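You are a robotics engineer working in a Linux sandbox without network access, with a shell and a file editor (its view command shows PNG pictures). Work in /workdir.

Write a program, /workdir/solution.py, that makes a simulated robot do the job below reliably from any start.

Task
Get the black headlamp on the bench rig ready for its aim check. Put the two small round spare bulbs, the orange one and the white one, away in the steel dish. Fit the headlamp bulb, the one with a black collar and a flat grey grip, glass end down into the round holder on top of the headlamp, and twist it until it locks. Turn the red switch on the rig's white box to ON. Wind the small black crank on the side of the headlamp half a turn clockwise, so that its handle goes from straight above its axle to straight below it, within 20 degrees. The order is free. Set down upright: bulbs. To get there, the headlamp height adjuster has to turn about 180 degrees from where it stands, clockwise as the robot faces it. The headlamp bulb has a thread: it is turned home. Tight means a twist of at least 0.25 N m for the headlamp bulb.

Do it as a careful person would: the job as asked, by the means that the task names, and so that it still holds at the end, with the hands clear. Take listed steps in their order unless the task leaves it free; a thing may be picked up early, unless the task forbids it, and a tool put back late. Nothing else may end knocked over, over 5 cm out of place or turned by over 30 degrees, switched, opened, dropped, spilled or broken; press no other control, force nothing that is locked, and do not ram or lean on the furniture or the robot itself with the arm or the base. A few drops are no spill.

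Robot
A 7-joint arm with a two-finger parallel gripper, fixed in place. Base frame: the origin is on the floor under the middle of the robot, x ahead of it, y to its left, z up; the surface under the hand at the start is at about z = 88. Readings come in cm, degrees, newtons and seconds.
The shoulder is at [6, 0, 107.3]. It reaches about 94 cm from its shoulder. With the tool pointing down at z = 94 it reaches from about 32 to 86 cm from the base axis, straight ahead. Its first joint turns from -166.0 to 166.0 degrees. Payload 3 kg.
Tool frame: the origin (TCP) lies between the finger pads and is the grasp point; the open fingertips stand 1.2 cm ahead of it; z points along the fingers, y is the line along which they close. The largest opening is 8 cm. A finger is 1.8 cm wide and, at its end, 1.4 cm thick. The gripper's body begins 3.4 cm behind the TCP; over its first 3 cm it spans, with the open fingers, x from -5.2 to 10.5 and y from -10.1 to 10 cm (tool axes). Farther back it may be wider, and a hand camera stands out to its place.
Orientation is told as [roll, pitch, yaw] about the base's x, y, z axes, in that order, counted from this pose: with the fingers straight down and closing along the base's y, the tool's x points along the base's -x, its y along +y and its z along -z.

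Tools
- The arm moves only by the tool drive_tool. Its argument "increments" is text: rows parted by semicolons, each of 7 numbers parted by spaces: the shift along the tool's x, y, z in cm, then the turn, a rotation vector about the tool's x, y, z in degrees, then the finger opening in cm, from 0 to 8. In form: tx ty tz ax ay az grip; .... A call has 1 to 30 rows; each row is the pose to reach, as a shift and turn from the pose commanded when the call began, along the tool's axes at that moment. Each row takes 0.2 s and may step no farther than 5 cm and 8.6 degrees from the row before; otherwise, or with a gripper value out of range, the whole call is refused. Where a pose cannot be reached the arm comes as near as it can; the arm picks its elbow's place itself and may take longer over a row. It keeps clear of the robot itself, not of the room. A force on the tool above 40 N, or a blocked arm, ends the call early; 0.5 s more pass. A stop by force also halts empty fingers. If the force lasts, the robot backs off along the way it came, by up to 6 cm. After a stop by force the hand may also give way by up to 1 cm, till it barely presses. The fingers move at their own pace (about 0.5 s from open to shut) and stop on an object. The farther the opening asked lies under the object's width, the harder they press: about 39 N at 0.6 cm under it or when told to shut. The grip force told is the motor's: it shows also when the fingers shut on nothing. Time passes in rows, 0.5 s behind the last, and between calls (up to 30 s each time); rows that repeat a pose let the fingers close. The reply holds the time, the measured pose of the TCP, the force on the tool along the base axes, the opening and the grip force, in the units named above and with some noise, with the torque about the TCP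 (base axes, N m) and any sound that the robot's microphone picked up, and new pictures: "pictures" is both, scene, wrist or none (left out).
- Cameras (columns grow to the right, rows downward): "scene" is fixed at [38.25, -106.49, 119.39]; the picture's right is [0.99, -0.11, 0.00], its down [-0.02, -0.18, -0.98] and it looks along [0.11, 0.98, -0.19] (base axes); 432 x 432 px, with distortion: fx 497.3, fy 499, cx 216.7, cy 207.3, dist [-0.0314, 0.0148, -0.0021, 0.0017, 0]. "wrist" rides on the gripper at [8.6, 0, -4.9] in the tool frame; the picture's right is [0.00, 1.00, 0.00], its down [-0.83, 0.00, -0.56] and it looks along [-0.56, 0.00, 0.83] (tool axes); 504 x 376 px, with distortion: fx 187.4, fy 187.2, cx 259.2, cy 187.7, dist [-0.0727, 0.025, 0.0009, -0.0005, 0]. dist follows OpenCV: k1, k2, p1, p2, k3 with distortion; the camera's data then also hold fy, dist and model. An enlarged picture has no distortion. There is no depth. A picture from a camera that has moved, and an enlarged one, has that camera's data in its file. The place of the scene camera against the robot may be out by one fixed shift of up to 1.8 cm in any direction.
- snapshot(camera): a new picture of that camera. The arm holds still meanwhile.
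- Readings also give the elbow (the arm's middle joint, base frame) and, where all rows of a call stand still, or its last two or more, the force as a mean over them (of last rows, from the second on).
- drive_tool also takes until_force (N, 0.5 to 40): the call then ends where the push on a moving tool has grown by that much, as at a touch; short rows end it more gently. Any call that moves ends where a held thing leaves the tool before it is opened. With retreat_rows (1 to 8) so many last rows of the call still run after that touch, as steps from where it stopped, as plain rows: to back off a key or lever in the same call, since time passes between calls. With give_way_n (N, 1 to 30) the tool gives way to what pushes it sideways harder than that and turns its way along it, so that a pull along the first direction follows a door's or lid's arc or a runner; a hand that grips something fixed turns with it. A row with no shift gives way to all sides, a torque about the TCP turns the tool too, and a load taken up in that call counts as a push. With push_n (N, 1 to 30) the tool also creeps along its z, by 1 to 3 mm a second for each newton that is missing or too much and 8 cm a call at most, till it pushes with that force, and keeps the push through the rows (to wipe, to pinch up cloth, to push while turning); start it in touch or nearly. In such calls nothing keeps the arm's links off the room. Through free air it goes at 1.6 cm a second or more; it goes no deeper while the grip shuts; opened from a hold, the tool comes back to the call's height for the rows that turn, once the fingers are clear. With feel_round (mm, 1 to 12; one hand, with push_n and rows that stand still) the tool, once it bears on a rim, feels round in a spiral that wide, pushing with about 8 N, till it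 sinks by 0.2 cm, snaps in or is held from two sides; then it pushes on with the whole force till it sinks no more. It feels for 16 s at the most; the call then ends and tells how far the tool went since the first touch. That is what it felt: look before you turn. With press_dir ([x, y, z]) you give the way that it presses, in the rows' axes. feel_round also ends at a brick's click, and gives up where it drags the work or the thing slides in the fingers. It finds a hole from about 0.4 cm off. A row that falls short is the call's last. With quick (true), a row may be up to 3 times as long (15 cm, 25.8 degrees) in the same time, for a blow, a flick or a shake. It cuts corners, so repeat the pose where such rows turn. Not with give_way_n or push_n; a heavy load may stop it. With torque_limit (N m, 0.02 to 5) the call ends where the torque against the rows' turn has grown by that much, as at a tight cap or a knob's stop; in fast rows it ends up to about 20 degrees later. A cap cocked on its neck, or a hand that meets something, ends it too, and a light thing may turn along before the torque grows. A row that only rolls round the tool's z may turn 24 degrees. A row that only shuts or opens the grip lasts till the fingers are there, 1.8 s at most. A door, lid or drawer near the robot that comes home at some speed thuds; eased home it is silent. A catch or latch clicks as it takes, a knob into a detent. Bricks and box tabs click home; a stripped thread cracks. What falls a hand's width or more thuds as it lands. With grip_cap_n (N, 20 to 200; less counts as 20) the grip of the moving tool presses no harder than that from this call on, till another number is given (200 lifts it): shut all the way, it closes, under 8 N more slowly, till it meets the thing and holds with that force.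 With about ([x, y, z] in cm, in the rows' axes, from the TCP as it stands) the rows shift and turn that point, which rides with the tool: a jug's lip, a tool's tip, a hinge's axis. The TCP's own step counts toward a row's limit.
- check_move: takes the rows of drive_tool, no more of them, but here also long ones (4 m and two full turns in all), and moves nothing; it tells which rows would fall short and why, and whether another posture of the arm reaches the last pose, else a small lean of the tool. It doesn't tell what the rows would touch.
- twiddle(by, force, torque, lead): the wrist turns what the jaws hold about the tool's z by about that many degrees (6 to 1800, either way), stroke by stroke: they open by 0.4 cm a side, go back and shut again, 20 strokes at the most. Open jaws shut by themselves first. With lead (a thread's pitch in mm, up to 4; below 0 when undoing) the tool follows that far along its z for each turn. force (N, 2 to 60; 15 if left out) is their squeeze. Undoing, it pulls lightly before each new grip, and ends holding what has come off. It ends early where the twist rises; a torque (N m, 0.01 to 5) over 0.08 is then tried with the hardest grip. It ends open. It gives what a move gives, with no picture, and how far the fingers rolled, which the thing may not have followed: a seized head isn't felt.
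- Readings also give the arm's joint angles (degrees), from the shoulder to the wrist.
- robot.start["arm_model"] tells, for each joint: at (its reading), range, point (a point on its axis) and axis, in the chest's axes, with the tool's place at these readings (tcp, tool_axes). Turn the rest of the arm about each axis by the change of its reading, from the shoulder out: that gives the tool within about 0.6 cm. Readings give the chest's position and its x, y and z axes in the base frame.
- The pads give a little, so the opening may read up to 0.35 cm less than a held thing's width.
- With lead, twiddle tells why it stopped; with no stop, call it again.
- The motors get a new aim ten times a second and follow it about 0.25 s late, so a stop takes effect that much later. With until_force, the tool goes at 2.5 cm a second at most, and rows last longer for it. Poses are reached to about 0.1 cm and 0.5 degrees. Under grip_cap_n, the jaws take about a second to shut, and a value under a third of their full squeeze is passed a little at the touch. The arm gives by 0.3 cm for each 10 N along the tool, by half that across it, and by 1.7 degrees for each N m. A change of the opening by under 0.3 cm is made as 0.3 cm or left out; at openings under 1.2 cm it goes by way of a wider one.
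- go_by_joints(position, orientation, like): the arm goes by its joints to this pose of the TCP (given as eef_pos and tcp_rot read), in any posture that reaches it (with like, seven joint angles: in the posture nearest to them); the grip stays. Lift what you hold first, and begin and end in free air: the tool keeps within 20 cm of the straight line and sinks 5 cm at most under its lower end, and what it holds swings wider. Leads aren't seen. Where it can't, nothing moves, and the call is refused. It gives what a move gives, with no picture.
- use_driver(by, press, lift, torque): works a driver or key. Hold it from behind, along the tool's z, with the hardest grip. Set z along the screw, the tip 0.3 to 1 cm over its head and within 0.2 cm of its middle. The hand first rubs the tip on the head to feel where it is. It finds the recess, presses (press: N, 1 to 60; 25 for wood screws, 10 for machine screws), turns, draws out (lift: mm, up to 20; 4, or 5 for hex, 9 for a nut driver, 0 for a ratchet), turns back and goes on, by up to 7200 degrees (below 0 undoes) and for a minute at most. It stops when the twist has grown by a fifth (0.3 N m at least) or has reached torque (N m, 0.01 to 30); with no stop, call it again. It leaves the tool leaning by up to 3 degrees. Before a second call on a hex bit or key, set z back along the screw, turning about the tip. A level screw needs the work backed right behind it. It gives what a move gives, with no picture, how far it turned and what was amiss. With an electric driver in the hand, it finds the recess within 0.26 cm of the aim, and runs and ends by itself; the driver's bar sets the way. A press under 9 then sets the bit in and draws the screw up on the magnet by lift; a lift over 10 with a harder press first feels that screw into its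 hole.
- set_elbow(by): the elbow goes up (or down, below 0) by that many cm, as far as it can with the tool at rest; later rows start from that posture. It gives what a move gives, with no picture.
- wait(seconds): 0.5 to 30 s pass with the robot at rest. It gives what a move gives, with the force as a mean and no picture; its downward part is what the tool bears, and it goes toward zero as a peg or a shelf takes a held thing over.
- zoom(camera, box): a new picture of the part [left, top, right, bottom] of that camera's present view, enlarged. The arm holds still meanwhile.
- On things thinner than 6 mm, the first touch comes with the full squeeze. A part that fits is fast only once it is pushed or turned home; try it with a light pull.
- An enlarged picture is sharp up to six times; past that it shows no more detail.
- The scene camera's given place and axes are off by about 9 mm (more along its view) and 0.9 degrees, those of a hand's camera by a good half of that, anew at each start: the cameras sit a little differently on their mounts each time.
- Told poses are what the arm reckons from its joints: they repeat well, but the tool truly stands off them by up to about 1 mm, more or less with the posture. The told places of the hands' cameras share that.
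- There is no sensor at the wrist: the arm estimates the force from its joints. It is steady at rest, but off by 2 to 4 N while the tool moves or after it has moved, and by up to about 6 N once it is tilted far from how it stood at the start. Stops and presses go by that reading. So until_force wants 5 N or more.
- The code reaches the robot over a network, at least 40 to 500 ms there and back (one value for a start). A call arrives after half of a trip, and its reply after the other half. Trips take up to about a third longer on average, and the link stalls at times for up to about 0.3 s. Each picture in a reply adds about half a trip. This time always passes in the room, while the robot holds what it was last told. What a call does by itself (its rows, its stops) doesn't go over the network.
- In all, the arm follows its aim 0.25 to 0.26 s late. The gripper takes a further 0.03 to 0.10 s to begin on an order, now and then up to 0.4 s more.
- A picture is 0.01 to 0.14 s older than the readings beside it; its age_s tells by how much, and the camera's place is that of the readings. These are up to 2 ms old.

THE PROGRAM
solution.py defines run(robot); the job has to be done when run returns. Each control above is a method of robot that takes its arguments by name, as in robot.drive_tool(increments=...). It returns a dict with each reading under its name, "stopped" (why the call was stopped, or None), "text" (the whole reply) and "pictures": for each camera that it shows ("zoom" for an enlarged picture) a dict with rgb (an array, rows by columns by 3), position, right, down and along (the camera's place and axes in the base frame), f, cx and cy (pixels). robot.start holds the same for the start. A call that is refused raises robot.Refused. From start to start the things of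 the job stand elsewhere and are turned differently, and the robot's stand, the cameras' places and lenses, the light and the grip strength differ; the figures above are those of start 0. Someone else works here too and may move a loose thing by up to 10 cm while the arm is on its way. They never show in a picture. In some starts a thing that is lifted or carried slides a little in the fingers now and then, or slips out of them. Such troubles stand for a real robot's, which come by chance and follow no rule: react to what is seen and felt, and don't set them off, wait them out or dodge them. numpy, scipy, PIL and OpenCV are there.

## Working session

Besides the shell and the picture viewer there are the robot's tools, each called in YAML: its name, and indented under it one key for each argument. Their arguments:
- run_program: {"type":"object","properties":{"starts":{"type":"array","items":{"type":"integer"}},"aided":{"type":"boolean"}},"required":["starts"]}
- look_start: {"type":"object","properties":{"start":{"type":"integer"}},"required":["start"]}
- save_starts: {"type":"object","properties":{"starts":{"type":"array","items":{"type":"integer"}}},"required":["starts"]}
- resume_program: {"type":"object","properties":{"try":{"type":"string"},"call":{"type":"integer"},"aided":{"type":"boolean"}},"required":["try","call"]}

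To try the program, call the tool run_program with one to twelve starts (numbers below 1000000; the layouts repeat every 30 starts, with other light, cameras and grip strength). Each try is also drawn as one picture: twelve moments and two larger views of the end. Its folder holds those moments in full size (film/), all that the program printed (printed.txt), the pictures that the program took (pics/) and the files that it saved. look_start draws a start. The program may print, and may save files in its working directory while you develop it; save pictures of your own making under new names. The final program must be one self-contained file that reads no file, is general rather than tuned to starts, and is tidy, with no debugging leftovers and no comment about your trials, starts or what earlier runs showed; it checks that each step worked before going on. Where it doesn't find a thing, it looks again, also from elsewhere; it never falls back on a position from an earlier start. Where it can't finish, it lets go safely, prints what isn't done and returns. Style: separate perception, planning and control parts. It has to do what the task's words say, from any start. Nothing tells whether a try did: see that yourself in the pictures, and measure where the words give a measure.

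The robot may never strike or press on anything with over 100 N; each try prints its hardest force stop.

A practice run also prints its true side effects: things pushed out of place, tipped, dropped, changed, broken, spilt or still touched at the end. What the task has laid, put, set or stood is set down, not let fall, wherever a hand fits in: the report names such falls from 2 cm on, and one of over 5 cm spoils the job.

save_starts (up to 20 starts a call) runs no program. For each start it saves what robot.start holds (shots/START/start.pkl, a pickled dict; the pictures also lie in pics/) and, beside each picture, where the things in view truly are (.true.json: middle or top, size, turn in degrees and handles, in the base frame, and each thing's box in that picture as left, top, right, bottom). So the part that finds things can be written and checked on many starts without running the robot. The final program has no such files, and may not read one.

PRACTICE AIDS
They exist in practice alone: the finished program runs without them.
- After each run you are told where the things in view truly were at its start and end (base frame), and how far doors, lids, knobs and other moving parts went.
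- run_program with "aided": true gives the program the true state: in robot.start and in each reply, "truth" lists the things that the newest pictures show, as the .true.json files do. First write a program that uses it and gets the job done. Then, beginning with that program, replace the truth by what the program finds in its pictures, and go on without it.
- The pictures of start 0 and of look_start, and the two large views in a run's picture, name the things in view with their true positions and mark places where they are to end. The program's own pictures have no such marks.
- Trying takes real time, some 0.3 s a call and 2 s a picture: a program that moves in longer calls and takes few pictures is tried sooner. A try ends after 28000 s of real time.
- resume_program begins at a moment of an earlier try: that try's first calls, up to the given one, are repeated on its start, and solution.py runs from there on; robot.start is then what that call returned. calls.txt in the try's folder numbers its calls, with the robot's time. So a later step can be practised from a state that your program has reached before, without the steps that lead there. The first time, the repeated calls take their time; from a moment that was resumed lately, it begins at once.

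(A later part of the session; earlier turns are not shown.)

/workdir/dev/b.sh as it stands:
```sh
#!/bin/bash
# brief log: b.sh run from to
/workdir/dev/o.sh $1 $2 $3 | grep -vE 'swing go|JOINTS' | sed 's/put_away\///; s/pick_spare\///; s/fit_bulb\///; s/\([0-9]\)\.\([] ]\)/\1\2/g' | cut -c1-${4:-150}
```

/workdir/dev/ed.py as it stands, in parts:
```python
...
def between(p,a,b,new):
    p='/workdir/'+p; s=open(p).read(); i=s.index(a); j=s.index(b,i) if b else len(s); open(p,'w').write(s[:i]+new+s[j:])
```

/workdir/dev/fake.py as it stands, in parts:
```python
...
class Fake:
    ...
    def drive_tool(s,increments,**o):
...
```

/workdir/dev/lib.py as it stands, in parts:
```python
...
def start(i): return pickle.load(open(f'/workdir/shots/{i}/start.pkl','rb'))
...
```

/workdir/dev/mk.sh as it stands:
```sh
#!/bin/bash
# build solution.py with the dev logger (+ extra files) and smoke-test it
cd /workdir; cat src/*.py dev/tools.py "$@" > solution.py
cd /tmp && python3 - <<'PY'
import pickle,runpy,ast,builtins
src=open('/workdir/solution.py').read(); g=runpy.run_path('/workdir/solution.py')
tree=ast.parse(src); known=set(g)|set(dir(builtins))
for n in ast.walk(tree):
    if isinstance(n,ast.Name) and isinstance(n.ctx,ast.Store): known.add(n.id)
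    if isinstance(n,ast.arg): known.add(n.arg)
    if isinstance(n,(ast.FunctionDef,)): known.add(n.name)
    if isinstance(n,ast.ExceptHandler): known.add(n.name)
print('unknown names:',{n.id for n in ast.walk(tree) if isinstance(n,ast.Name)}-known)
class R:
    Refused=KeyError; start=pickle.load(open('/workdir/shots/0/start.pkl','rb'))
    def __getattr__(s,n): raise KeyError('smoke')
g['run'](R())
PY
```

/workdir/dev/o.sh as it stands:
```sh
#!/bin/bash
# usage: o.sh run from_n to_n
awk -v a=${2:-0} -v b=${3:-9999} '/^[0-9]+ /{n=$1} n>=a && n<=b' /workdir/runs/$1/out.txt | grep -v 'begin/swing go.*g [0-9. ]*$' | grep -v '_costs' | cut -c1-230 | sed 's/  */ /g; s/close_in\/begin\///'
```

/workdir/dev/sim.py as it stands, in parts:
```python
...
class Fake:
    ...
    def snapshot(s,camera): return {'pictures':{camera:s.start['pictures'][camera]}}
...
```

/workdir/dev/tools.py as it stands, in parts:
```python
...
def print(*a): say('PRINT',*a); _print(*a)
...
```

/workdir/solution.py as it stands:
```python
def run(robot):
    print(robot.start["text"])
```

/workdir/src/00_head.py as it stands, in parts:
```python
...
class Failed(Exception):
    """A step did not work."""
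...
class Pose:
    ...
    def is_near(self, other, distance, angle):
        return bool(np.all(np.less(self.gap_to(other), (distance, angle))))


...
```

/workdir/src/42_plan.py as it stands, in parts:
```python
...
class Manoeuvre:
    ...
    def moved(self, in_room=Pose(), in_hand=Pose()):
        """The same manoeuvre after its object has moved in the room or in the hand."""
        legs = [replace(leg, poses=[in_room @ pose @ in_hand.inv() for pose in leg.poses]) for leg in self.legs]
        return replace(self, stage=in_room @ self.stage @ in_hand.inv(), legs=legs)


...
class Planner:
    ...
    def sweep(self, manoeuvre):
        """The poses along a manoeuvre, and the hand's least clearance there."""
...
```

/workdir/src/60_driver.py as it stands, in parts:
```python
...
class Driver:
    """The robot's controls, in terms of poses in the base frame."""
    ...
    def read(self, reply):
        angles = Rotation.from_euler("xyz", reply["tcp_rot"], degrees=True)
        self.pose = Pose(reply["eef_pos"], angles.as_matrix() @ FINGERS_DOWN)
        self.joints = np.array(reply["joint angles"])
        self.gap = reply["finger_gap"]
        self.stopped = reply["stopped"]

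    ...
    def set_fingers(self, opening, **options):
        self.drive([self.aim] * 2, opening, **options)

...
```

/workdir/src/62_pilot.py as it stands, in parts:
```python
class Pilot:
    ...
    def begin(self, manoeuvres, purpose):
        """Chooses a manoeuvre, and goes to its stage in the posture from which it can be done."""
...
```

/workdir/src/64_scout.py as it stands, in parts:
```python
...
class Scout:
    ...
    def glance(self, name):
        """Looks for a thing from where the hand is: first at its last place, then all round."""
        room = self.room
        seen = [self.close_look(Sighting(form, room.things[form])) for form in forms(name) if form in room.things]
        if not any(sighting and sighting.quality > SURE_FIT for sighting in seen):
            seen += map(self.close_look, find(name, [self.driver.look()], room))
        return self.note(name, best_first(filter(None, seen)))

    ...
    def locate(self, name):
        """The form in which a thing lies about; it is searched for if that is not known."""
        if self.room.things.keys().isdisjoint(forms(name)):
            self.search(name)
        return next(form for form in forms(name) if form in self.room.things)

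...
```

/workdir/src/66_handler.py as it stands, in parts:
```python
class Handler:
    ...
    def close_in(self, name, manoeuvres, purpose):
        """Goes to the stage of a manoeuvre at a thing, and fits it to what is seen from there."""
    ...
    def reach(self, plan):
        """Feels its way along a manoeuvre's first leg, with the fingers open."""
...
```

```bash
cd /workdir && grep -H "passed its limit" runs/*/out.txt | cut -c1-260; cat dev/tools.py | head -80; for r in runs/032_start*; do echo == $r; grep -A7 "seat_bulb" $r/out.txt | grep -v -E 'swing go|JOINTS' | head -5 | cut -c1-230; done
```

```text
runs/007_start7/out.txt:cr 140 118.6 [-37.5   -6.98  89.83] err [0. 0.] F [-55.86  44.41 130.3 ] T [1.43 1.19 0.6 ] gap 0.0 [ 94  16 -47 151  66 -11 -70] ['stops so far: 1, the hardest at 993 N', 'stopped in row 3: the force on the tool passed its limit at 993
runs/011_start0/out.txt:55 153s  dr [ -0.04  -0.14 113.08] az50 l20 F [1. 2. 3.] T [-0.35  0.27 -0.18] g 1.19 38.9 stops so far: 1, the hardest at 40 N stopped in row 12: the force on the tool passed its limit at 40 N (the readings are from after the stop); th
runs/011_start0/out.txt:57 159s  dr [ -0.03  -0.29 113.09] az40 l21 F [1. 2. 4.] T [-0.61  0.05 -0.18] g 1.19 39.1 stops so far: 2, the hardest at 44 N stopped in row 4: the force on the tool passed its limit at 44 N (the readings are from after the stop); the
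runs/011_start0/out.txt:61 166s  dr [ -0.08   0.09 112.99] az44 l21 F [2. 2. 5.] T [-0.38  0.19  0.05] g 1.19 38.8 stops so far: 3, the hardest at 44 N stopped in row 5: the force on the tool passed its limit at 44 N (the readings are from after the stop); the
runs/015_start0/out.txt:70 164s turn_switch/work/set_fingers dr [-17.17 -33.81  96.63] az-0 l52 F [-0.  0.  0.] T [-0.12 -0.15 -0.45] g 1.05 39.2 stops so far: 1, the hardest at 50 N stopped in row 1: the force on the tool passed its limit at 50 N (the reading
runs/025_start73/out.txt:57 93s fit_bulb/seat_bulb dr [ -0.01  -0.15 110.79] az50 l19 F [-0. -0. -2.] T [ 0.22 -0.26 -0.09] g 1.2 27.8 stops so far: 1, the hardest at 40 N stopped in row 3: the force on the tool passed its limit at 40 N (the readings are from 
import pickle,time,traceback
np.set_printoptions(precision=2,suppress=True,linewidth=220)
LOG=[]; TRUTH={}; G={}
OUT=open('out.txt','w')
TN={'orange bulb':'indicator bulb','white bulb':'brake light bulb','dish':'steel parts dish','headlamp bulb':'headlamp bulb','fallen bulb':'headlamp bulb'}
import builtins
def say(*a): builtins.print(*a,file=OUT,flush=True)
def true_pose(n,T=TRUTH):
    t=T[TN[n]]; c=np.array(t['centre']); c[2]=t['foot_top_z'][0]
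    if KINDS[n].rest_height: return upright(c+1.2*turn(Z,t['yaw'])@X+1.22*Z,t['yaw'])
    return upright(c,t['yaw'])
def rig_from_truth():
    h=TRUTH['headlamp bulb holder']; R=turn(Z,h['yaw']-90)
    return Pose(R@np.round(R.T@np.array([*h['centre'][:2],0])),R)
def who():
    f=sys._getframe(2); names=[]
    while f:
        n=f.f_code.co_name
        if f.f_code.co_filename==who.__code__.co_filename and n not in('f','run','drive','move','wrapped','note','<lambda>','<listcomp>','go_','call','carry_out','attempt'): names.append(n)
        f=f.f_back
    return '/'.join(names[::-1])
import sys
class Spy:
    def __init__(s,robot): s.r=robot; s.start=robot.start; s.Refused=robot.Refused; s.t=0; s.n=0; s.last=robot.start; s.note(robot.start,'start',{})
    def note(s,rep,name,kw):
        s.t=rep.get('time_s',s.t); w=who()
        if 'eef_pos' in rep: s.last=rep
        for x in rep.get('truth',[]) or []: TRUTH[x['name']]=x
        l=s.last; R=Rotation.from_euler('xyz',l['tcp_rot'],degrees=True).as_matrix()@FINGERS_DOWN
        for k,p in (rep.get('pictures') or {}).items(): LOG.append(dict(tag=w,n=s.n,cam=k,pic=p,truth=dict(TRUTH),t=s.t,tool=(np.array(l['eef_pos']),R),gap=l['finger_gap'],joints=l['joint angles'],rig='room' in G and (G['room'].rig.p,G['room'].rig.R),mount=G.get('driver') and (G['driver'].mount.p,G['driver'].mount.R),load=G.get('driver') and G['driver'].load))
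        if 'eef_pos' in rep:
            rig=G['room'].rig if 'room' in G else Pose(); P=rig.inv()@Pose(l['eef_pos'],R)
            extra=[x for x in rep['text'].split('\n') if not x.startswith(('time_s','eef','tcp','ft_','finger','joint','elbow','chest','mean'))]
            say(s.n,'%.0fs'%s.t,w,name[:2],P.p,'az%.0f l%.0f'%(wrap(heading(P.R[:,1])-90),np.degrees(np.arccos(min(1,-P.R[2,2])))),'F',(np.array(l.get('mean force',l['ft_force']))@rig.R).round(0),'T',np.array(l['ft_torque'])@rig.R,'g',l['finger_gap'],l['finger_force'],*extra)
    def __getattr__(s,name):
        def f(**kw):
            rep=getattr(s.r,name)(**kw); s.n+=1; s.note(rep,name,kw)
            if 'like' in kw:
                e=np.array(rep['joint angles'])-kw['like']; d=np.linalg.norm(np.array(rep['eef_pos'])-kw['position'])
                if max(abs(e[0]+e[2]),abs(e[4]+e[6]),*np.abs(e[1::2]))>3 or d>0.25: say('   JOINTS off',e.round(0),'at',np.round(kw['like']),'%.2f'%d)
            return rep
        return f
def hook(owner,name,after):
    old=getattr(owner,name) if owner else globals()[name]
    def wrapped(*a,**k):
        r=old(*a,**k); after(r,*a,**k); return r
    if owner: setattr(owner,name,wrapped)
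    else: globals()[name]=wrapped
hook(Driver,'__init__',lambda r,s,*a:G.update(driver=s))
hook(Room,'__init__',lambda r,s,*a:G.update(room=s))
def _note(r,s,n,S):
    rig=s.room.rig; e=''; P=S[0].pose if S else None
    if P is not None and TN[n] in TRUTH:
        t=TRUTH[TN[n]]
        if S[0].name=='fallen bulb': e='FALLEN err %s pitch %.0f tilt %s'%(P.p-t['centre'],np.degrees(np.arcsin(P.R[2,0])),t['tilt'])
        else: E=true_pose(n).inv()@P; e='err %s %.0f tilt %s'%(E.p,wrap(heading(E.R[:,0]),360 if n in SPARES else 180),t['tilt'])
    say('   NOTE',n,P and rig.inv()(P.p),P and round(heading((rig.inv()@P).R[:,0])),e,'q',[x.name[0]+'%.2f'%x.quality for x in S])
hook(Scout,'note',_note)
def _rig(r,s,rig):
    if 'headlamp bulb holder' in TRUTH: E=rig_from_truth().inv()@rig; say('   RIG err',E.p,'%.2f'%heading(E.R[:,0]))
    else: say('   RIG',rig.p,'%.2f'%heading(rig.R[:,0]))
hook(Room,'set_rig',_rig)
FITS=[]
hook(None,'fit',lambda r,*a,**k:FITS.append(round(float(r[1]),2)))
def _fits(tag):
    def f(r,*a,**k): say('   ',tag,a[0] if isinstance(a[0],str) else '',FITS,r if isinstance(r,(int,float)) else ''); FITS.clear()
    return f
hook(None,'recognise',lambda *a,**k:FITS.clear())
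for _n in ['measure_rig','axle_angle','held_bulb','calibrate_mount']: hook(None,_n,_fits(_n))
hook(Planner,'choose',lambda r,*a,**k: None if who().endswith('go/begin') else say('    plan',who().split('/')[-2:],r and 'c%.1f cl%.1f'%(r.cost,r.clearance)))
def _held(r,s,held):
    e=''
    if r is not None and 'headlamp bulb' in TRUTH: e='true-seen %s tilt %s'%(true_pose('headlamp bulb').p-(s.driver.pose@squared(r)).p,TRUTH['headlamp bulb']['tilt'])
    say('   HELD',r and (held.inv()@r).p,r and rotvec((held.inv()@r).R),e)
hook(Scout,'bulb_in_hand',_held)
_print=builtins.print
def print(*a): say('PRINT',*a); _print(*a)
def now(n): return TRUTH.get(n,{}).get('now')
def dump():
    for l in LOG: l['pic']=dict(l['pic'],rgb=cv2.imencode('.png',l['pic']['rgb'])[1])
== runs/032_start120
50 83s fit_bulb/seat_bulb/settle dr [  0.02  -0.   113.48] az47 l20 F [-0. -1.  0.] T [-0.02  0.03  0.25] g 1.2 42.9
51 84s fit_bulb/seat_bulb/settle dr [  0.02   0.01 113.47] az47 l20 F [-1. -1.  0.] T [ 0.   -0.02  0.22] g 1.2 43.3
52 85s fit_bulb/seat_bulb/settle dr [ -0.1    0.02 113.65] az47 l20 F [-0. -1. -0.] T [0.12 0.05 0.14] g 1.2 42.9
53 90s fit_bulb/seat_bulb dr [ -0.11  -0.04 110.82] az47 l20 F [-1. -0.  0.] T [0.14 0.15 0.21] g 1.2 43.0 stopped in row 21: the force on the tool changed by as much as was asked; the commanded pose now lies on the row's line, as
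54 91s fit_bulb/seat_bulb/check_hold/set_fingers dr [ -0.11  -0.04 110.82] az47 l20 F [ 0. -0. -0.] T [0.16 0.12 0.21] g 1.2 43.2
== runs/032_start121
53 96s fit_bulb/seat_bulb/settle dr [  0.03  -0.02 113.61] az50 l20 F [ 1.  2. -2.] T [-0.47  0.25  0.  ] g 1.2 30.3
54 97s fit_bulb/seat_bulb/settle dr [  0.04  -0.06 113.47] az50 l20 F [ 1.  2. -2.] T [-0.45  0.25  0.09] g 1.2 30.0
55 98s fit_bulb/seat_bulb/settle dr [ -0.06   0.07 113.56] az50 l20 F [ 1.  1. -2.] T [-0.26  0.34  0.09] g 1.2 30.4
56 103s fit_bulb/seat_bulb dr [  0.04  -0.11 110.83] az50 l20 F [ 1.  0. -0.] T [-0.29  0.42  0.11] g 1.2 30.2 stopped in row 22: the force on the tool changed by as much as was asked; the commanded pose now lies on the row's line
57 104s fit_bulb/seat_bulb/check_hold/set_fingers dr [  0.04  -0.11 110.83] az50 l20 F [ 4. -1. -1.] T [-0.14  0.49  0.16] g 1.2 30.0
== runs/032_start125
54 106s fit_bulb/seat_bulb/settle dr [ -0.05   0.08 113.66] az71 l49 F [-1. -3. -1.] T [ 0.45  0.   -0.15] g 1.19 32.2
55 108s fit_bulb/seat_bulb/settle dr [  0.02   0.02 113.53] az71 l48 F [-1. -3.  0.] T [ 0.26  0.01 -0.23] g 1.19 32.2
56 109s fit_bulb/seat_bulb/settle dr [ -0.02   0.03 113.67] az71 l48 F [-0. -2.  0.] T [ 0.27  0.2  -0.16] g 1.19 31.8
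57 114s fit_bulb/seat_bulb dr [ -0.04   0.02 110.91] az70 l48 F [-1. -2. -2.] T [ 0.64  0.01 -0.26] g 1.19 32.1 stopped in row 25: the force on the tool changed by as much as was asked; the commanded pose now lies on the row's lin
58 116s fit_bulb/seat_bulb/check_hold/set_fingers dr [ -0.04   0.02 110.91] az71 l48 F [-1. -3. -2.] T [ 0.59  0.02 -0.2 ] g 1.19 32.5
== runs/032_start127
52 104s fit_bulb/seat_bulb/settle dr [  0.02  -0.02 113.45] az44 l37 F [-2.  1.  0.] T [-0.02 -0.19 -0.17] g 1.2 36.2
53 105s fit_bulb/seat_bulb/settle dr [ -0.07  -0.12 113.65] az44 l37 F [-2.  1. -1.] T [-0.06 -0.16 -0.28] g 1.2 36.1
54 110s fit_bulb/seat_bulb dr [ -0.05  -0.14 110.85] az44 l37 F [-1.  1. -0.] T [-0.07 -0.18 -0.26] g 1.2 36.2 stopped in row 21: the force on the tool changed by as much as was asked; the commanded pose now lies on the row's line
55 111s fit_bulb/seat_bulb/check_hold/set_fingers dr [ -0.05  -0.14 110.85] az44 l37 F [-1.  1. -0.] T [-0.06 -0.17 -0.25] g 1.2 36.0
56 114s fit_bulb/seat_bulb dr [ -0.05  -0.14 110.85] az43 l37 F [4. 0. 0.] T [-0.06 -0.03 -0.26] g 1.2 36.6 stopped in row 11: the force on the tool changed by as much as was asked; the commanded pose now lies on the row's line, a
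== runs/032_start137
49 96s fit_bulb/seat_bulb/settle dr [  0.05   0.04 113.6 ] az53 l35 F [-2.  1.  0.] T [-0.05 -0.2   0.27] g 1.19 39.7
50 98s fit_bulb/seat_bulb/settle dr [  0.01   0.03 113.54] az53 l35 F [-1. -0.  1.] T [-0.03 -0.14  0.36] g 1.19 40.2
51 102s fit_bulb/seat_bulb dr [  0.04  -0.04 110.95] az53 l35 F [ 1. -1.  5.] T [-0.16  0.12  0.34] g 1.19 40.2 stopped in row 19: the force on the tool changed by as much as was asked; the commanded pose now lies on the row's lin
52 104s fit_bulb/seat_bulb/check_hold/set_fingers dr [  0.03  -0.04 110.95] az53 l35 F [ 3. -2.  5.] T [-0.13  0.13  0.37] g 1.19 40.5
53 106s fit_bulb/seat_bulb dr [  0.03  -0.04 110.95] az53 l35 F [10. -0.  5.] T [-0.16 -0.07  0.37] g 1.19 40.0 stopped in row 11: the force on the tool changed by as much as was asked; the commanded pose now lies on the row's lin
== runs/032_start145
53 96s fit_bulb/seat_bulb/settle dr [ -0.09  -0.03 113.5 ] az47 l20 F [-1. -0.  0.] T [ 0.09 -0.07 -0.01] g 1.22 42.9
54 97s fit_bulb/seat_bulb/settle dr [ -0.05  -0.07 113.48] az47 l20 F [-1.  0. -0.] T [-0.01 -0.06 -0.05] g 1.22 42.4
55 101s fit_bulb/seat_bulb dr [ -0.12  -0.08 110.86] az47 l20 F [-1.  0.  1.] T [ 0.04 -0.11 -0.05] g 1.22 43.3 stopped in row 20: the force on the tool changed by as much as was asked; the commanded pose now lies on the row's lin
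56 102s fit_bulb/seat_bulb/check_hold/set_fingers dr [ -0.12  -0.08 110.86] az47 l20 F [-6.  1.  0.] T [ 0.05 -0.13 -0.08] g 1.22 43.0
57 104s fit_bulb/seat_bulb dr [ -0.12  -0.08 110.86] az47 l20 F [-8.  0. -1.] T [ 0.16 -0.3   0.06] g 1.22 42.9 stopped in row 4: the force on the tool changed by as much as was asked; the commanded pose now lies on the row's line
== runs/032_start62
52 90s fit_bulb/seat_bulb/settle dr [ -0.01  -0.04 113.65] az50 l19 F [-1.  1. -0.] T [ 0.2  -0.14 -0.13] g 1.21 27.7
53 91s fit_bulb/seat_bulb/settle dr [ -0.01   0.03 113.62] az50 l20 F [-1.  1.  0.] T [ 0.12 -0.22 -0.02] g 1.21 27.9
54 92s fit_bulb/seat_bulb/settle dr [ -0.01  -0.   113.63] az50 l19 F [-1.  1.  1.] T [ 0.06 -0.09 -0.14] g 1.21 27.9
55 97s fit_bulb/seat_bulb dr [ -0.06  -0.   110.88] az50 l19 F [-1.  1.  1.] T [ 0.13 -0.07  0.1 ] g 1.21 28.1 stopped in row 24: the force on the tool changed by as much as was asked; the commanded pose now lies on the row's line
56 98s fit_bulb/seat_bulb/check_hold/set_fingers dr [ -0.06  -0.   110.88] az50 l19 F [-0.  0.  0.] T [ 0.09 -0.16  0.08] g 1.21 28.3
== runs/032_start69
51 82s fit_bulb/seat_bulb/settle dr [  0.    -0.07 113.55] az47 l20 F [-1.  0. -0.] T [ 0.05 -0.02 -0.22] g 1.2 39.6
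52 87s fit_bulb/seat_bulb dr [ -0.02  -0.01 110.87] az47 l20 F [-1. -1. -0.] T [ 0.06 -0.3   0.04] g 1.2 40.3 stopped in row 20: the force on the tool changed by as much as was asked; the commanded pose now lies on the row's line,
53 88s fit_bulb/seat_bulb/check_hold/set_fingers dr [ -0.02  -0.01 110.87] az47 l20 F [-1. -1. -0.] T [ 0.09 -0.27  0.05] g 1.2 40.0
54 89s fit_bulb/seat_bulb dr [ -0.02  -0.01 110.87] az47 l20 F [-6. -0. -1.] T [ 0.09 -0.34  0.04] g 1.2 40.0 stopped in row 5: the force on the tool changed by as much as was asked; the commanded pose now lies on the row's line, 
55 91s fit_bulb/twist_bulb dr [ -0.04   0.   110.86] az27 l20 F [-16.  -0.   0.] T [ 0.24 -0.65 -0.09] g 1.2 39.8
== runs/032_start73
118 203s fit_bulb/seat_bulb/settle dr [  0.01   0.04 113.46] az50 l20 F [ 1. -1. -1.] T [ 0.21 -0.01  0.  ] g 1.2 27.8
119 208s fit_bulb/seat_bulb dr [  0.03  -0.05 110.83] az50 l20 F [-1. -2. -1.] T [ 0.28 -0.34 -0.08] g 1.2 28.5 stopped in row 23: the force on the tool changed by as much as was asked; the commanded pose now lies on the row's lin
120 209s fit_bulb/seat_bulb/check_hold/set_fingers dr [  0.03  -0.05 110.83] az50 l20 F [-1. -4. -1.] T [ 0.32 -0.29 -0.05] g 1.2 28.0
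121 214s fit_bulb/seat_bulb dr [  0.03  -0.06 110.83] az50 l20 F [ 0. -5. -1.] T [ 0.39 -0.15 -0.07] g 1.2 28.3
122 215s fit_bulb/twist_bulb dr [  0.02  -0.05 110.81] az30 l20 F [ 1. -6. -2.] T [ 0.42 -0.32 -0.15] g 1.2 27.6
== runs/032_start81
49 91s fit_bulb/seat_bulb/settle dr [  0.06   0.02 113.48] az50 l19 F [-0. -0.  1.] T [-0.01  0.06  0.12] g 1.2 43.5
50 92s fit_bulb/seat_bulb/settle dr [  0.06   0.12 113.35] az50 l19 F [-0. -0.  1.] T [ 0.05 -0.01  0.11] g 1.2 44.2
51 97s fit_bulb/seat_bulb dr [  0.07  -0.01 110.85] az50 l19 F [ 1. -2.  2.] T [-0.16 -0.02  0.  ] g 1.2 44.5 stopped in row 22: the force on the tool changed by as much as was asked; the commanded pose now lies on the row's line,
52 98s fit_bulb/seat_bulb/check_hold/set_fingers dr [  0.07  -0.01 110.85] az50 l19 F [ 0. -2.  2.] T [-0.13  0.06  0.02] g 1.2 44.0
53 103s fit_bulb/seat_bulb dr [  0.07  -0.01 110.85] az50 l19 F [-6. -5.  3.] T [-0.07  0.03  0.  ] g 1.2 44.4
```

```bash
cd /workdir && cat > dev/lower.py <<'EOF'
import numpy as np
from scipy.spatial.transform import Rotation
FD=np.diag([-1.,1,-1])
def show(tag,r):
    print(tag,r['eef_pos'],r['tcp_rot'],r['ft_force'],r['finger_gap'],[x[:75] for x in r['text'].split('\n') if x.startswith('stop')])
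def go(robot,R,pts,**kw):
    text=';'.join(' '.join('%.3f'%n for n in (*(R.T@p),0,0,0,0)) for p in pts)
    return robot.drive_tool(increments=text,**kw)
def run(robot):
    s=robot.start; show('start',s)
    R=Rotation.from_euler('xyz',s['tcp_rot'],degrees=True).as_matrix()@FD
    Z=np.array([0,0,1.])
    r=go(robot,R,[-Z*0.15*k for k in range(1,15)]+[-Z*2.1],until_force=7); show('pre',r)
    for k in range(22):
        r=go(robot,R,[-Z*0.05]*1,until_force=7); show(k,r)
        if r['stopped']: break
EOF
cp dev/lower.py solution.py
```

```text
(no output)
```

resume_program:
  try: "034_start212"
  call: 50

```text
start 212: the program ran to its end; ended at 103 s after 14 calls; force stops 1, the hardest at 68 N; side effects: headlamp bulb is still touched; picture: runs/039_start212/film.png
truly, at the start (base frame, cm): indicator bulb middle [35.1, 29.5, 89.2], turned -45.0 degrees; steel parts dish middle [53.6, 14.4, 90.1], turned 167.0 degrees; brake light bulb middle [15.6, 45.7, 89.2], turned 135.0 degrees; headlamp bulb holder middle [61.5, 54.4, 106.4], turned 135.0 degrees; headlamp rig switch middle [74.7, 19.6, 96.0], turned to 0.0 degrees (shut 0.0, open 90.0); headlamp height adjuster middle [50.6, 42.1, 101.3], turned to -0.0 degrees (shut 0.0, open 360.0); headlamp bulb middle [42.4, 28.3, 91.1], turned -45.0 degrees
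truly, at the end (base frame, cm): indicator bulb middle [35.1, 29.5, 89.2], turned -45.0 degrees; steel parts dish middle [53.6, 14.4, 90.1], turned 167.0 degrees; brake light bulb middle [15.6, 45.7, 89.2], turned 135.0 degrees; headlamp bulb holder middle [61.5, 54.4, 106.4], turned 135.0 degrees; headlamp rig switch middle [74.7, 19.6, 96.0], turned to 0.0 degrees (shut 0.0, open 90.0); headlamp height adjuster middle [50.6, 42.1, 101.3], turned to -0.0 degrees (shut 0.0, open 360.0); headlamp bulb middle [61.5, 54.4, 108.5], turned -85.0 degrees; headlamp reflector middle [66.2, 45.9, 99.0], turned to -0.0 degrees (shut 0.0, open 360.0); alternator load dial middle [29.8, 57.4, 97.0], turned to 0.0 degrees (shut 0.0, open 120.0); belt tension knob middle [23.1, 64.1, 106.0], turned to -0.0 degrees (shut 0.0, open 90.0); alternator rig switch middle [23.1, 64.1, 97.0], turned to 0.0 degrees (shut 0.0, open 90.0)
truly, parts that move: headlamp rig switch turns from 0 (shut) to 90 (open) degrees: 0 at the start, 0 to 0 on the way, 0 at the end; headlamp height adjuster turns from 0 (shut) to 360 (open) degrees: -0 at the start, -0 to -0 on the way, -0 at the end; headlamp reflector turns from 0 (shut) to 360 (open) degrees: -0 at the start, -0 to -0 on the way, -0 at the end; battery load tester load 10 s button slides from 0 (shut) to 6 (open) mm: -0 at the start, -0 to -0 on the way, -0 at the end; pulley drawer slides from 0 (shut) to 400 (open) mm: 0 at the start, 0 to 0 on the way, 0 at the end; alternator load dial turns from 0 (shut) to 120 (open) degrees: 0 at the start, 0 to 0 on the way, 0 at the end; belt tension knob turns from 0 (shut) to 90 (open) degrees: -0 at the start, -0 to -0 on the way, -0 at the end; alternator rig switch turns from 0 (shut) to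 90 (open) degrees: 0 at the start, 0 to 0 on the way, 0 at the end
start [61.31, 54.25, 113.67] [-0.2, -20.1, 94.9] [0.7, 0.5, -0.1] 1.18 []
pre [61.29, 54.25, 111.59] [-0.2, -20.1, 94.9] [0.6, 0.3, 1.0] 1.18 []
0 [61.3, 54.25, 111.44] [-0.2, -20.1, 94.9] [1.5, 0.8, 1.0] 1.18 []
1 [61.3, 54.25, 111.45] [-0.2, -20.1, 94.9] [1.4, 0.8, 1.0] 1.18 []
2 [61.3, 54.27, 111.34] [-0.2, -20.1, 94.9] [1.1, 0.3, 0.1] 1.18 []
3 [61.3, 54.27, 111.34] [-0.2, -20.1, 94.9] [1.2, 0.2, -0.1] 1.18 []
4 [61.32, 54.26, 111.23] [-0.2, -20.1, 94.9] [0.4, 0.6, 0.6] 1.18 []
5 [61.31, 54.26, 111.24] [-0.2, -20.1, 94.9] [0.3, 0.7, 0.5] 1.18 []
6 [61.34, 54.18, 111.13] [-0.2, -20.1, 94.9] [0.8, 0.3, 0.1] 1.18 []
7 [61.31, 54.21, 111.14] [-0.2, -20.1, 94.9] [1.2, 0.5, -0.2] 1.18 []
8 [61.31, 54.23, 111.02] [-0.2, -20.1, 94.9] [1.4, 0.5, -0.5] 1.18 []
9 [61.31, 54.22, 111.03] [-0.2, -20.1, 94.9] [1.2, 0.4, -0.3] 1.18 []
10 [61.31, 54.22, 110.9] [-0.2, -20.1, 94.9] [1.2, 0.0, 0.0] 1.18 []
11 [61.31, 54.22, 110.92] [-0.2, -20.1, 94.9] [1.3, 0.0, -0.1] 1.18 []
12 [61.59, 54.26, 110.81] [-0.3, -20.2, 94.8] [3.6, 3.2, -1.0] 1.18 ['stops so far: 1, the hardest at 68 N', 'stopped in row 1: the force on the tool passed its limit at 68 N (the readi']
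```

```bash
cd /workdir && cat > dev/lower.py <<'EOF'
import numpy as np
from scipy.spatial.transform import Rotation
FD=np.diag([-1.,1,-1])
OFF=np.array([-0.08,0,0])
def show(tag,r):
    print(tag,r['eef_pos'],r['tcp_rot'],r['ft_force'],r['finger_gap'],[x[:60] for x in r['text'].split('\n') if x.startswith('stop')])
def go(robot,R,pts,**kw):
    text=';'.join(' '.join('%.3f'%n for n in (*(R.T@p),0,0,0,0)) for p in pts)
    return robot.drive_tool(increments=text,**kw)
def run(robot):
    s=robot.start
    R=Rotation.from_euler('xyz',s['tcp_rot'],degrees=True).as_matrix()@FD
    Z=np.array([0,0,1.])
    r=go(robot,R,[OFF-Z*0.15*k for k in range(1,15)]+[OFF-Z*2.1],until_force=7); show('pre',r)
    r=go(robot,R,[-Z*0.15*k for k in range(1,11)],until_force=7); show('down',r)
    p=np.array(r['eef_pos'])
    if '40' not in r['text'].split('stopped')[-1][:0] and 'stops so far' not in r['text']:
        for k in range(8):
            r=go(robot,R,[np.array([0.03,0,0])]*2); show(k,r)
            if r['stopped']: break
EOF
cp dev/lower.py solution.py
```

```text
(no output)
```

resume_program:
  try: "034_start212"
  call: 50

```text
start 212: the program ran to its end; ended at 103 s after 10 calls; force stops 0; side effects: headlamp bulb is still touched; picture: runs/040_start212/film.png
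truly, at the start (base frame, cm): indicator bulb middle [35.1, 29.5, 89.2], turned -45.0 degrees; steel parts dish middle [53.6, 14.4, 90.1], turned 167.0 degrees; brake light bulb middle [15.6, 45.7, 89.2], turned 135.0 degrees; headlamp bulb holder middle [61.5, 54.4, 106.4], turned 135.0 degrees; headlamp rig switch middle [74.7, 19.6, 96.0], turned to 0.0 degrees (shut 0.0, open 90.0); headlamp height adjuster middle [50.6, 42.1, 101.3], turned to -0.0 degrees (shut 0.0, open 360.0); headlamp bulb middle [42.4, 28.3, 91.1], turned -45.0 degrees
truly, at the end (base frame, cm): indicator bulb middle [35.1, 29.5, 89.2], turned -45.0 degrees; steel parts dish middle [53.6, 14.4, 90.1], turned 167.0 degrees; brake light bulb middle [15.6, 45.7, 89.2], turned 135.0 degrees; headlamp bulb holder middle [61.5, 54.4, 106.4], turned 135.0 degrees; headlamp rig switch middle [74.7, 19.6, 96.0], turned to 0.0 degrees (shut 0.0, open 90.0); headlamp height adjuster middle [50.6, 42.1, 101.3], turned to -0.0 degrees (shut 0.0, open 360.0); headlamp bulb middle [61.5, 54.4, 108.6], turned -85.0 degrees; headlamp reflector middle [66.2, 45.9, 99.0], turned to -0.0 degrees (shut 0.0, open 360.0); alternator load dial middle [29.8, 57.4, 97.0], turned to 0.0 degrees (shut 0.0, open 120.0); belt tension knob middle [23.1, 64.1, 106.0], turned to -0.0 degrees (shut 0.0, open 90.0); alternator rig switch middle [23.1, 64.1, 97.0], turned to 0.0 degrees (shut 0.0, open 90.0)
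truly, parts that move: headlamp rig switch turns from 0 (shut) to 90 (open) degrees: 0 at the start, 0 to 0 on the way, 0 at the end; headlamp height adjuster turns from 0 (shut) to 360 (open) degrees: -0 at the start, -0 to -0 on the way, -0 at the end; headlamp reflector turns from 0 (shut) to 360 (open) degrees: -0 at the start, -0 to -0 on the way, -0 at the end; alternator load dial turns from 0 (shut) to 120 (open) degrees: 0 at the start, 0 to 0 on the way, 0 at the end; belt tension knob turns from 0 (shut) to 90 (open) degrees: -0 at the start, -0 to -0 on the way, -0 at the end; alternator rig switch turns from 0 (shut) to 90 (open) degrees: 0 at the start, 0 to 0 on the way, 0 at the end
pre [61.25, 54.24, 111.63] [-0.2, -20.1, 94.9] [0.2, 0.0, 1.4] 1.18 []
down [61.24, 54.21, 110.73] [-0.2, -20.1, 94.9] [1.0, 0.6, 0.7] 1.18 ['stopped in row 10: the force on the tool changed by as much ']
0 [61.33, 54.26, 110.76] [-0.2, -20.1, 94.9] [0.2, 0.2, -1.1] 1.18 []
1 [61.33, 54.26, 110.77] [-0.2, -20.1, 94.9] [0.1, 0.3, -1.1] 1.18 []
2 [61.33, 54.26, 110.76] [-0.2, -20.1, 94.9] [0.1, 0.4, -1.0] 1.18 []
3 [61.33, 54.26, 110.76] [-0.2, -20.1, 94.9] [0.1, 0.4, -1.1] 1.18 []
4 [61.5, 54.29, 110.73] [-0.3, -20.1, 94.9] [3.5, 1.3, -1.3] 1.18 []
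5 [61.5, 54.29, 110.74] [-0.3, -20.1, 94.9] [3.7, 1.1, -1.3] 1.18 []
6 [61.5, 54.3, 110.74] [-0.2, -20.1, 94.9] [2.0, 1.1, -1.1] 1.18 []
7 [61.51, 54.3, 110.73] [-0.2, -20.1, 94.9] [1.6, 1.2, -1.1] 1.18 []
```

```bash
cd /workdir && cat src/26_loose.py && sed -n 1,400p src/40_arm.py | grep -n "class Room" -A110
```

```text
# ---- Loose things ----------------------------------------------------------------------

LEAST_FIT, SURE_FIT = 0.34, 0.5


@dataclass
class Sighting:
    name: str
    pose: Pose
    quality: float = 0.0


def best_first(sightings):
    return sorted(sightings, key=lambda sighting: -sighting.quality)


def sees(view, points, room):
    near = np.linalg.norm(points - view.pose.p, axis=-1) < 55
    return near & view.shows(points) & ~room.hides(view.pose.p, points)


def mark_evidence(kind, view, places):
    """How strongly a view shows a thing's marks: one row for each yaw, one column a place."""
    scale = view.focal[0] / max(view.pose.p[2] - BENCH_Z, 8.0)
    groups = []
    for tone, points in kind.marks:
        image = blur(view.tones[tone], 1.0) - blur(view.tones[tone], 2.0 * scale)
        image = image / (np.abs(image) + 0.25)
        groups.append([view.sample(image, places[:, None] + points @ turn(Z, yaw).T).mean(1)
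                       for yaw in kind.yaws])
    return np.min(groups, 0) + 0.3 * np.mean(groups, 0)


def spot(name, views, room, count=6):
    """Rough poses at which a thing may lie on the bench, well apart from one another."""
    kind = KINDS[name]
    eyes = room.rig.inv()([view.pose.p for view in views])[:, 1]
    places = level_grid(room.rig, (-49, -3), (eyes.min() - 25, eyes.max() + 25), BENCH_Z, 0.5).reshape(-1, 3)
    if name != "dish":
        places[:, 2] = room.support(places) + kind.rest_height
    places = places[room.is_free(places + 0.5 * Z, KINDS if name == "dish" else forms(name))]
    middles = places + np.mean([points.mean(0)[2] for _, points in kind.marks]) * Z
    total, looks = np.zeros((len(kind.yaws), len(places))), np.full(len(places), 0.5)
    for view in views:
        seen = sees(view, middles, room)
        if seen.any():
            total[:, seen] += mark_evidence(kind, view, places[seen])
            looks += seen
    evidence, guesses = total / looks, []
    for _ in range(count):
        yaw, place = np.unravel_index(evidence.argmax(), evidence.shape)
        guesses.append(Sighting(name, upright(places[place], kind.yaws[yaw])))
        evidence[:, np.linalg.norm(places - places[place], axis=1) < 2.5] = -np.inf
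    return guesses


def recognise(guess, views, room):
    """A sighting near a guess, if the views bear one out."""
    kind = KINDS[guess.name]
    seeing = [view for view in views if sees(view, guess.pose(kind.parts[0].corners), room).mean() > 0.4]
    if not seeing:
        return None
    rolled = [[replace(part, corners=part.corners @ turn(X, roll).T) for part in kind.parts] for roll in kind.rolls]
    pose, quality = best_fit(fit(seeing, parts, guess.pose, (0.4, 0.4, 0, *kind.play)) for parts in rolled)
    warmth = np.median([view.sample(view.tones["warm"], pose(kind.marks[0][1])) for view in seeing])
    if quality > LEAST_FIT and kind.warmth[0] < warmth < kind.warmth[1]:
        return Sighting(guess.name, pose, quality)
    return None


def find(name, views, room):
    """The likeliest sightings of a thing in any of its forms."""
    guesses = [guess for form in forms(name) for guess in spot(form, views, room)]
    return best_first(filter(None, (recognise(guess, views, room) for guess in guesses)))[:3]


def held_bulb(view, tool, held):
    """The headlamp bulb's pose in the tool frame, or None; it may have slid between the pads."""
    middle = held(3 * Z)
    along = unit((middle - tool.inv()(view.pose.p)) * (X + Z))
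    sight = Pose(middle, np.column_stack([np.cross(Y, along), Y, along]))
    inside = sight.inv() @ held
    parts = [Part(inside(part.corners), "any", solid=part.solid) for part in (CAGE_RING, COLLAR, TAB)]
    roughs = [fit([view], parts, tool @ sight @ Pose(aside * X), (0.4, 0.05, 0.3, 0, 4, 0), (0.3, 0.15))[0]
              for aside in (0, 0.7, -0.7)]
    pose, quality = best_fit(fit([view], parts, rough, (0.06, 0.04, 0.3, 0, 2, 0), (0.1, 0.06, 0.04))
                             for rough in (tool @ sight, *roughs))
    return tool.inv() @ pose @ inside if quality > 0.42 else None
163:class Room:
164-    """The rig with what stands round it, as obstacles."""
165-
166-    def __init__(self, rig, shoulder):
167-        self.things, self.last_places, self.crank = {}, {}, 0.0
168-        self.tubes = {"robot": Tube(Pose(shoulder * (X + Y)), 10.0, shoulder[2] + 6),
169-                      "mast": Tube(Pose(MAST), 3.0, 165.0),
170-                      "mast head": Tube(Pose(MAST + 152 * Z), 10.0, 16.0)}
171-        self.set_rig(rig)
172-
173-    def set_rig(self, rig):
174-        self.rig = rig
175-        self.tubes["holder"] = Tube(rig @ Pose(100 * Z), HOLDER_RADIUS, HOLDER_TOP - 100)
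176-        self.tubes["switch"] = Tube(rig @ Pose(SWITCH_AXLE, turn(Y, -90)), 2.0, 2.9)
177-        self.tubes["hub"] = Tube(rig @ Pose(CRANK_AXLE, turn(Y, -90)), 1.35, 2.9)
178-        self.set_crank(self.crank)
179-
180-    def set_crank(self, angle):
181-        self.crank = angle
182-        root = Pose(crank_handle(angle, CRANK_AXLE[0]), turn(Y, -90))
183-        self.tubes["handle"] = Tube(self.rig @ root, HANDLE_RADIUS, CRANK_AXLE[0] - HANDLE_X[0])
184-
185-    def put(self, name, pose):
186-        """Notes where a thing is; the dish takes along what lies in it."""
187-        if name == "dish":
188-            for spare in filter(self.is_put_away, SPARES):
189-                self.put(spare, self.things[spare].shifted(pose.p - self.last_places["dish"]))
190-        hull = KINDS[name].hull
191-        self.things[name], self.tubes[name] = pose, replace(hull, frame=pose @ hull.frame)
192-        self.note_place(name, pose.p)
193-
194-    def note_place(self, name, place):
195-        self.last_places.update(dict.fromkeys(forms(name), place))
196-
197-    def remove(self, name):
198-        self.things.pop(name, None)
199-        self.tubes.pop(name, None)
200-
201-    def in_dish(self, points):
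202-        dish = self.last_places.get("dish", np.full(3, np.inf))
203-        return np.linalg.norm((points - dish)[..., :2], axis=-1) < DISH_BORE
204-
205-    def is_put_away(self, name):
206-        return name in self.things and bool(self.in_dish(self.things[name].p))
207-
208-    def floor(self):
209-        """The height above which the hand is clear of loose things, wherever they are."""
210-        bulb = self.things.get("headlamp bulb")
211-        fitted = bulb is not None and bulb.p[2] > SEAT_Z - 1
212-        return BENCH_Z + (DISH_HEIGHT if fitted else TAB_TOP) + 0.5
213-
214-    def gaps(self, spheres, ignore=()):
215-        """The distance of each sphere from each obstacle."""
216-        centres, radii, gaps = spheres[..., :3], spheres[..., 3], {}
217-        in_rig = self.rig.inv()(centres)
218-        for name, (low, high) in FIXTURES.items():
219-            if name not in ignore:
220-                gaps[name] = outside(np.maximum(low - in_rig, in_rig - high)) - radii
221-        for name, tube in self.tubes.items():
222-            if name not in ignore:
223-                x, y, z = np.moveaxis(tube.frame.inv()(centres), -1, 0)
224-                r = np.hypot(x, y)
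225-                bore = tube.bore + tube.flare * z / tube.length if tube.bore else -np.inf
226-                across = np.maximum(r - tube.radius, bore - r)
227-                gaps[name] = outside(np.stack([across, np.maximum(-z, z - tube.length)], -1)) - radii
228-        return gaps
229-
230-    def clearance(self, spheres, ignore=()):
231-        """The least gap within each set of spheres."""
232-        return np.min([gap.min(-1) for gap in self.gaps(spheres, ignore).values()], 0)
233-
234-    def is_free(self, points, ignore):
235-        """Whether there is room for a small thing at each of the points."""
236-        spheres = np.column_stack([points, np.full(len(points), 0.4)])
237-        return self.clearance(spheres[:, None], ignore) > 0
238-
239-    def support(self, points):
240-        """The height of what a small thing would lie on at each of the points."""
241-        x, y, _ = np.moveaxis(self.rig.inv()(points), -1, 0)
242-        height = BENCH_Z + DISH_FLOOR * self.in_dish(points)
243-        for low, high in (FIXTURES["rig plate"], FIXTURES["blue plate"]):
244-            height = np.where((x > low[0]) & (y > low[1]) & (y < high[1]), high[2], height)
245-        return height
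246-
247-    def hides(self, eye, points):
248-        """Whether one of the big boxes lies between a camera and each point."""
249-        eye, points = self.rig.inv()(eye), self.rig.inv()(points)
250-        hidden = np.zeros(points.shape[:-1], bool)
251-        for name in ("white box", "headlamp", "blue box", "blue controls"):
252-            low, high = ((np.array(corner) - eye) / (points - eye + 1e-9) for corner in FIXTURES[name])
253-            enters, leaves = np.minimum(low, high).max(-1), np.maximum(low, high).min(-1)
254-            hidden |= (enters < leaves) & (enters < 1) & (leaves > 0)
255-        return hidden
256-
```

```bash
cd /workdir && dev/b.sh 035_start212 40 130 170 | head -90; sed -n 80,140p dev/tools.py; cat dev/onlybulb.py
```

```text
41 74s _carry/take/reach/set_fingers dr [-31.94 -5.25 100.45] az89 l20 F [ 2 -2 0] T [ 0.18 -0.01 0.15] g 4.0 0.0
42 77s _carry/take/reach dr [-31.94 -5.17 93.5 ] az89 l20 F [ 1 -0 1] T [ 0.02 -0.05 0.28] g 4.0 0.1
43 79s _carry/take/set_fingers dr [-31.94 -5.18 93.49] az89 l20 F [ 1 -0 1] T [ 0.03 -0.06 0.27] g 1.18 35.4
44 80s _carry/take/back_out dr [-32 -5.21 99.53] az89 l20 F [ 1 -1 -2] T [ 0.04 0.07 -0.02] g 0.0 26.8 stopped in row 7: the held thing left the tool; the commanded pose 
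45 82s _carry/take/check_hold/set_fingers dr [-32.01 -5.21 99.54] az89 l20 F [ 1 -1 -1] T [ 0.01 0.01 -0.01] g 0.0 27.2
PRINT Trying to fit the headlamp bulb: the headlamp bulb slipped out of the fingers.
 NOTE headlamp bulb [-28.6 2.27 89.97] 92 FALLEN err [-0.07 -0.16 -0.03] pitch 0 tilt 90 q ['f0.51']
 plan ['close_in', 'begin'] c1.1 cl1.0
 NOTE fallen bulb None None q []
 NOTE fallen bulb [-28.62 2.31 89.97] 91 FALLEN err [-0.11 -0.14 -0.03] pitch -3 tilt 90 q ['f0.49']
 plan ['close_in', 'begin'] c1.1 cl1.1
 NOTE fallen bulb None None q []
 NOTE fallen bulb [-28.6 2.35 89.95] 88 FALLEN err [-0.13 -0.1 -0.05] pitch -6 tilt 90 q ['f0.50']
 plan ['close_in', 'begin'] c3.1 cl0.7
 NOTE fallen bulb None None q []
 NOTE fallen bulb [-28.58 2.36 89.96] 88 FALLEN err [-0.12 -0.08 -0.04] pitch -6 tilt 90 q ['f0.50']
 plan ['close_in', 'begin'] c3.2 cl0.7
 NOTE fallen bulb None None q []
 NOTE fallen bulb [-28.61 2.37 89.96] 88 FALLEN err [-0.15 -0.09 -0.04] pitch -6 tilt 90 q ['f0.49']
 plan ['close_in', 'begin'] c2.9 cl0.7
 NOTE fallen bulb None None q []
PRINT Trying to fit the headlamp bulb: the fallen bulb is not where it seemed to be.
 NOTE headlamp bulb [-28.58 2.37 89.96] 88 FALLEN err [-0.13 -0.07 -0.04] pitch -6 tilt 90 q ['f0.50']
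 plan ['close_in', 'begin'] c2.8 cl0.7
 NOTE fallen bulb None None q []
 NOTE fallen bulb [-28.58 2.38 89.96] 88 FALLEN err [-0.14 -0.06 -0.04] pitch -6 tilt 90 q ['f0.50']
 plan ['close_in', 'begin'] c3.1 cl0.7
    for l in LOG: l['pic']=dict(l['pic'],rgb=cv2.imencode('.png',l['pic']['rgb'])[1])
    pickle.dump(LOG,open('log.pkl','wb'))
_run=globals().get('run')
def run(robot):
    robot=Spy(robot)
    try: (globals().get('go_') or _run)(robot)
    except Exception: say(traceback.format_exc()); print('EXC',traceback.format_exc().split('\n')[-2])
    finally:
        dump()
        if TRUTH: _print('tilts',{n[0]:TRUTH[TN[n]]['tilt'] for n in list(KINDS)[:4] if TN[n] in TRUTH})

_init=Job.__init__
def _only(s,scout):
    _init(s,scout); s.steps={k:v for k,v in s.steps.items() if 'fit' in k}
Job.__init__=_only
def _carry(s): return [t for t in s.steps if not s.attempt(t)]
Job.carry_out=_carry
```

```bash
cd /workdir && python3 - <<'EOF'
exec(open('/workdir/dev/ed.py').read())
between('src/66_handler.py','    def close_in(self','    def reach(self','''    def close_in(self, name, manoeuvres, purpose):
        """Goes to the stage of a manoeuvre at a thing, and fits it to what is seen from there.

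        A thing that is out of sight from the stage is searched for; if it is found
        where it was, the manoeuvre goes by that sighting.
        """
        hidden = np.full(3, np.inf)
        for _ in range(5):
            if self.scout.locate(name) != name:
                break
            believed = self.room.things[name]
            plan = self.pilot.begin(manoeuvres(believed), purpose)
            if not self.holding and self.driver.opening < plan.legs[0].opening:
                self.driver.set_fingers(plan.legs[0].opening)
            if np.linalg.norm(believed.p - hidden) < 0.5:
                return plan
            if not self.scout.glance(name):
                hidden = believed.p
            seen = self.room.things.get(name)
            if seen is not None and believed.is_near(seen, 0.7, 8):
                plan = plan.moved(in_room=seen @ believed.inv())
                if self.planner.sweep(plan)[1] > self.planner.LEAST_CLEARANCE - 0.1:
                    return plan
        raise Failed(f"the {name} is not where it seemed to be")

''')
EOF
sed -n 1,45p src/66_handler.py; cat dev/ed.py; grep -n "class Kinematics" -A22 src/40_arm.py; ls shots | tr '\n' ' '
```

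```text
class Handler:
    """Takes, carries and sets down loose things, and works levers."""

    def __init__(self, scout):
        self.scout, self.pilot, self.driver = scout, scout.pilot, scout.driver
        self.planner, self.room = scout.pilot.planner, scout.room
        self.holding, self.held = None, None

    def close_in(self, name, manoeuvres, purpose):
        """Goes to the stage of a manoeuvre at a thing, and fits it to what is seen from there.

        A thing that is out of sight from the stage is searched for; if it is found
        where it was, the manoeuvre goes by that sighting.
        """
        hidden = np.full(3, np.inf)
        for _ in range(5):
            if self.scout.locate(name) != name:
                break
            believed = self.room.things[name]
            plan = self.pilot.begin(manoeuvres(believed), purpose)
            if not self.holding and self.driver.opening < plan.legs[0].opening:
                self.driver.set_fingers(plan.legs[0].opening)
            if np.linalg.norm(believed.p - hidden) < 0.5:
                return plan
            if not self.scout.glance(name):
                hidden = believed.p
            seen = self.room.things.get(name)
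            if seen is not None and believed.is_near(seen, 0.7, 8):
                plan = plan.moved(in_room=seen @ believed.inv())
                if self.planner.sweep(plan)[1] > self.planner.LEAST_CLEARANCE - 0.1:
                    return plan
        raise Failed(f"the {name} is not where it seemed to be")

    def reach(self, plan):
        """Feels its way along a manoeuvre's first leg, with the fingers open."""
        leg = plan.legs[0]
        self.driver.set_fingers(leg.opening)
        if not self.driver.move(*leg.poses, step=0.5, until_force=8):
            self.planner.snags.append(plan.stage)
            self.back_out(plan)
            raise Failed("the hand met something on its way in")

    def back_out(self, plan):
def sub(p,old,new,count=1):
    p='/workdir/'+p; s=open(p).read(); assert old in s,(p,old); open(p,'w').write(s.replace(old,new) if count==0 else s.replace(old,new,count))
def between(p,a,b,new):
    p='/workdir/'+p; s=open(p).read(); i=s.index(a); j=s.index(b,i) if b else len(s); open(p,'w').write(s[:i]+new+s[j:])
60:class Kinematics:
61-    """The arm's chain, for trying a way before it is driven."""
62-
63-    STRAIGHT_ELBOW = 27.0
64-
65-    def __init__(self, start):
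66-        model = start["arm_model"]
67-        chest = Pose(start["chest position"], np.transpose(start["chest axes"]))
68-        self.at = np.array(model["at"])
69-        self.low, self.high = np.transpose(model["range"])
70-        self.low[3] = self.STRAIGHT_ELBOW
71-        self.points = chest(model["point"])
72-        self.axes = unit(model["axis"]) @ chest.R.T
73-        tool_axes = Rotation.from_matrix(np.transpose(model["tool_axes"])).as_matrix()
74-        self.tool = chest @ Pose(model["tcp"], tool_axes)
75-        self.shoulder = self.points[0]
76-
77-    def chain(self, joints):
78-        """The tool's pose, and a point and the direction of each joint's axis."""
79-        turns = from_rotvec(self.axes * (joints - self.at)[:, None])
80-        R, p = np.eye(3), np.zeros(3)
81-        points, axes = np.empty((7, 3)), np.empty((7, 3))
82-        for k in range(7):
0 1 10 11 12 13 14 15 16 17 18 19 2 20 21 22 23 24 25 26 27 28 29 3 4 5 6 7 8 9 
```

save_starts:
  starts: [212]

```text
shots/212: start.pkl, pics/000_scene.true.json, pics/000_wrist.true.json
```

```bash
cd /workdir && cat > dev/resume.py <<'EOF'

_run2=run
def run(robot):
    class W:
        Refused=robot.Refused
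        def __getattr__(s,n): return getattr(robot,n)
    w=W(); old=pickle.load(open('/workdir/shots/%d/start.pkl'%START,'rb'))
    w.start=dict(robot.start,arm_model=old['arm_model'],pictures=robot.snapshot(camera='wrist')['pictures'])
    _init0=Driver.__init__
    def _i(s,r):
        _init0(s,r); s.opening=0.0 if s.gap<1 else s.gap
    Driver.__init__=_i
    _run2(w)
EOF
echo "START=212" > /tmp/st.py; dev/mk.sh dev/onlybulb.py /tmp/st.py 2>&1 | tail -3; cat dev/resume.py >> solution.py
```

```text
unknown names: set()
Nothing is done: drive_tool was refused ('smoke').
```

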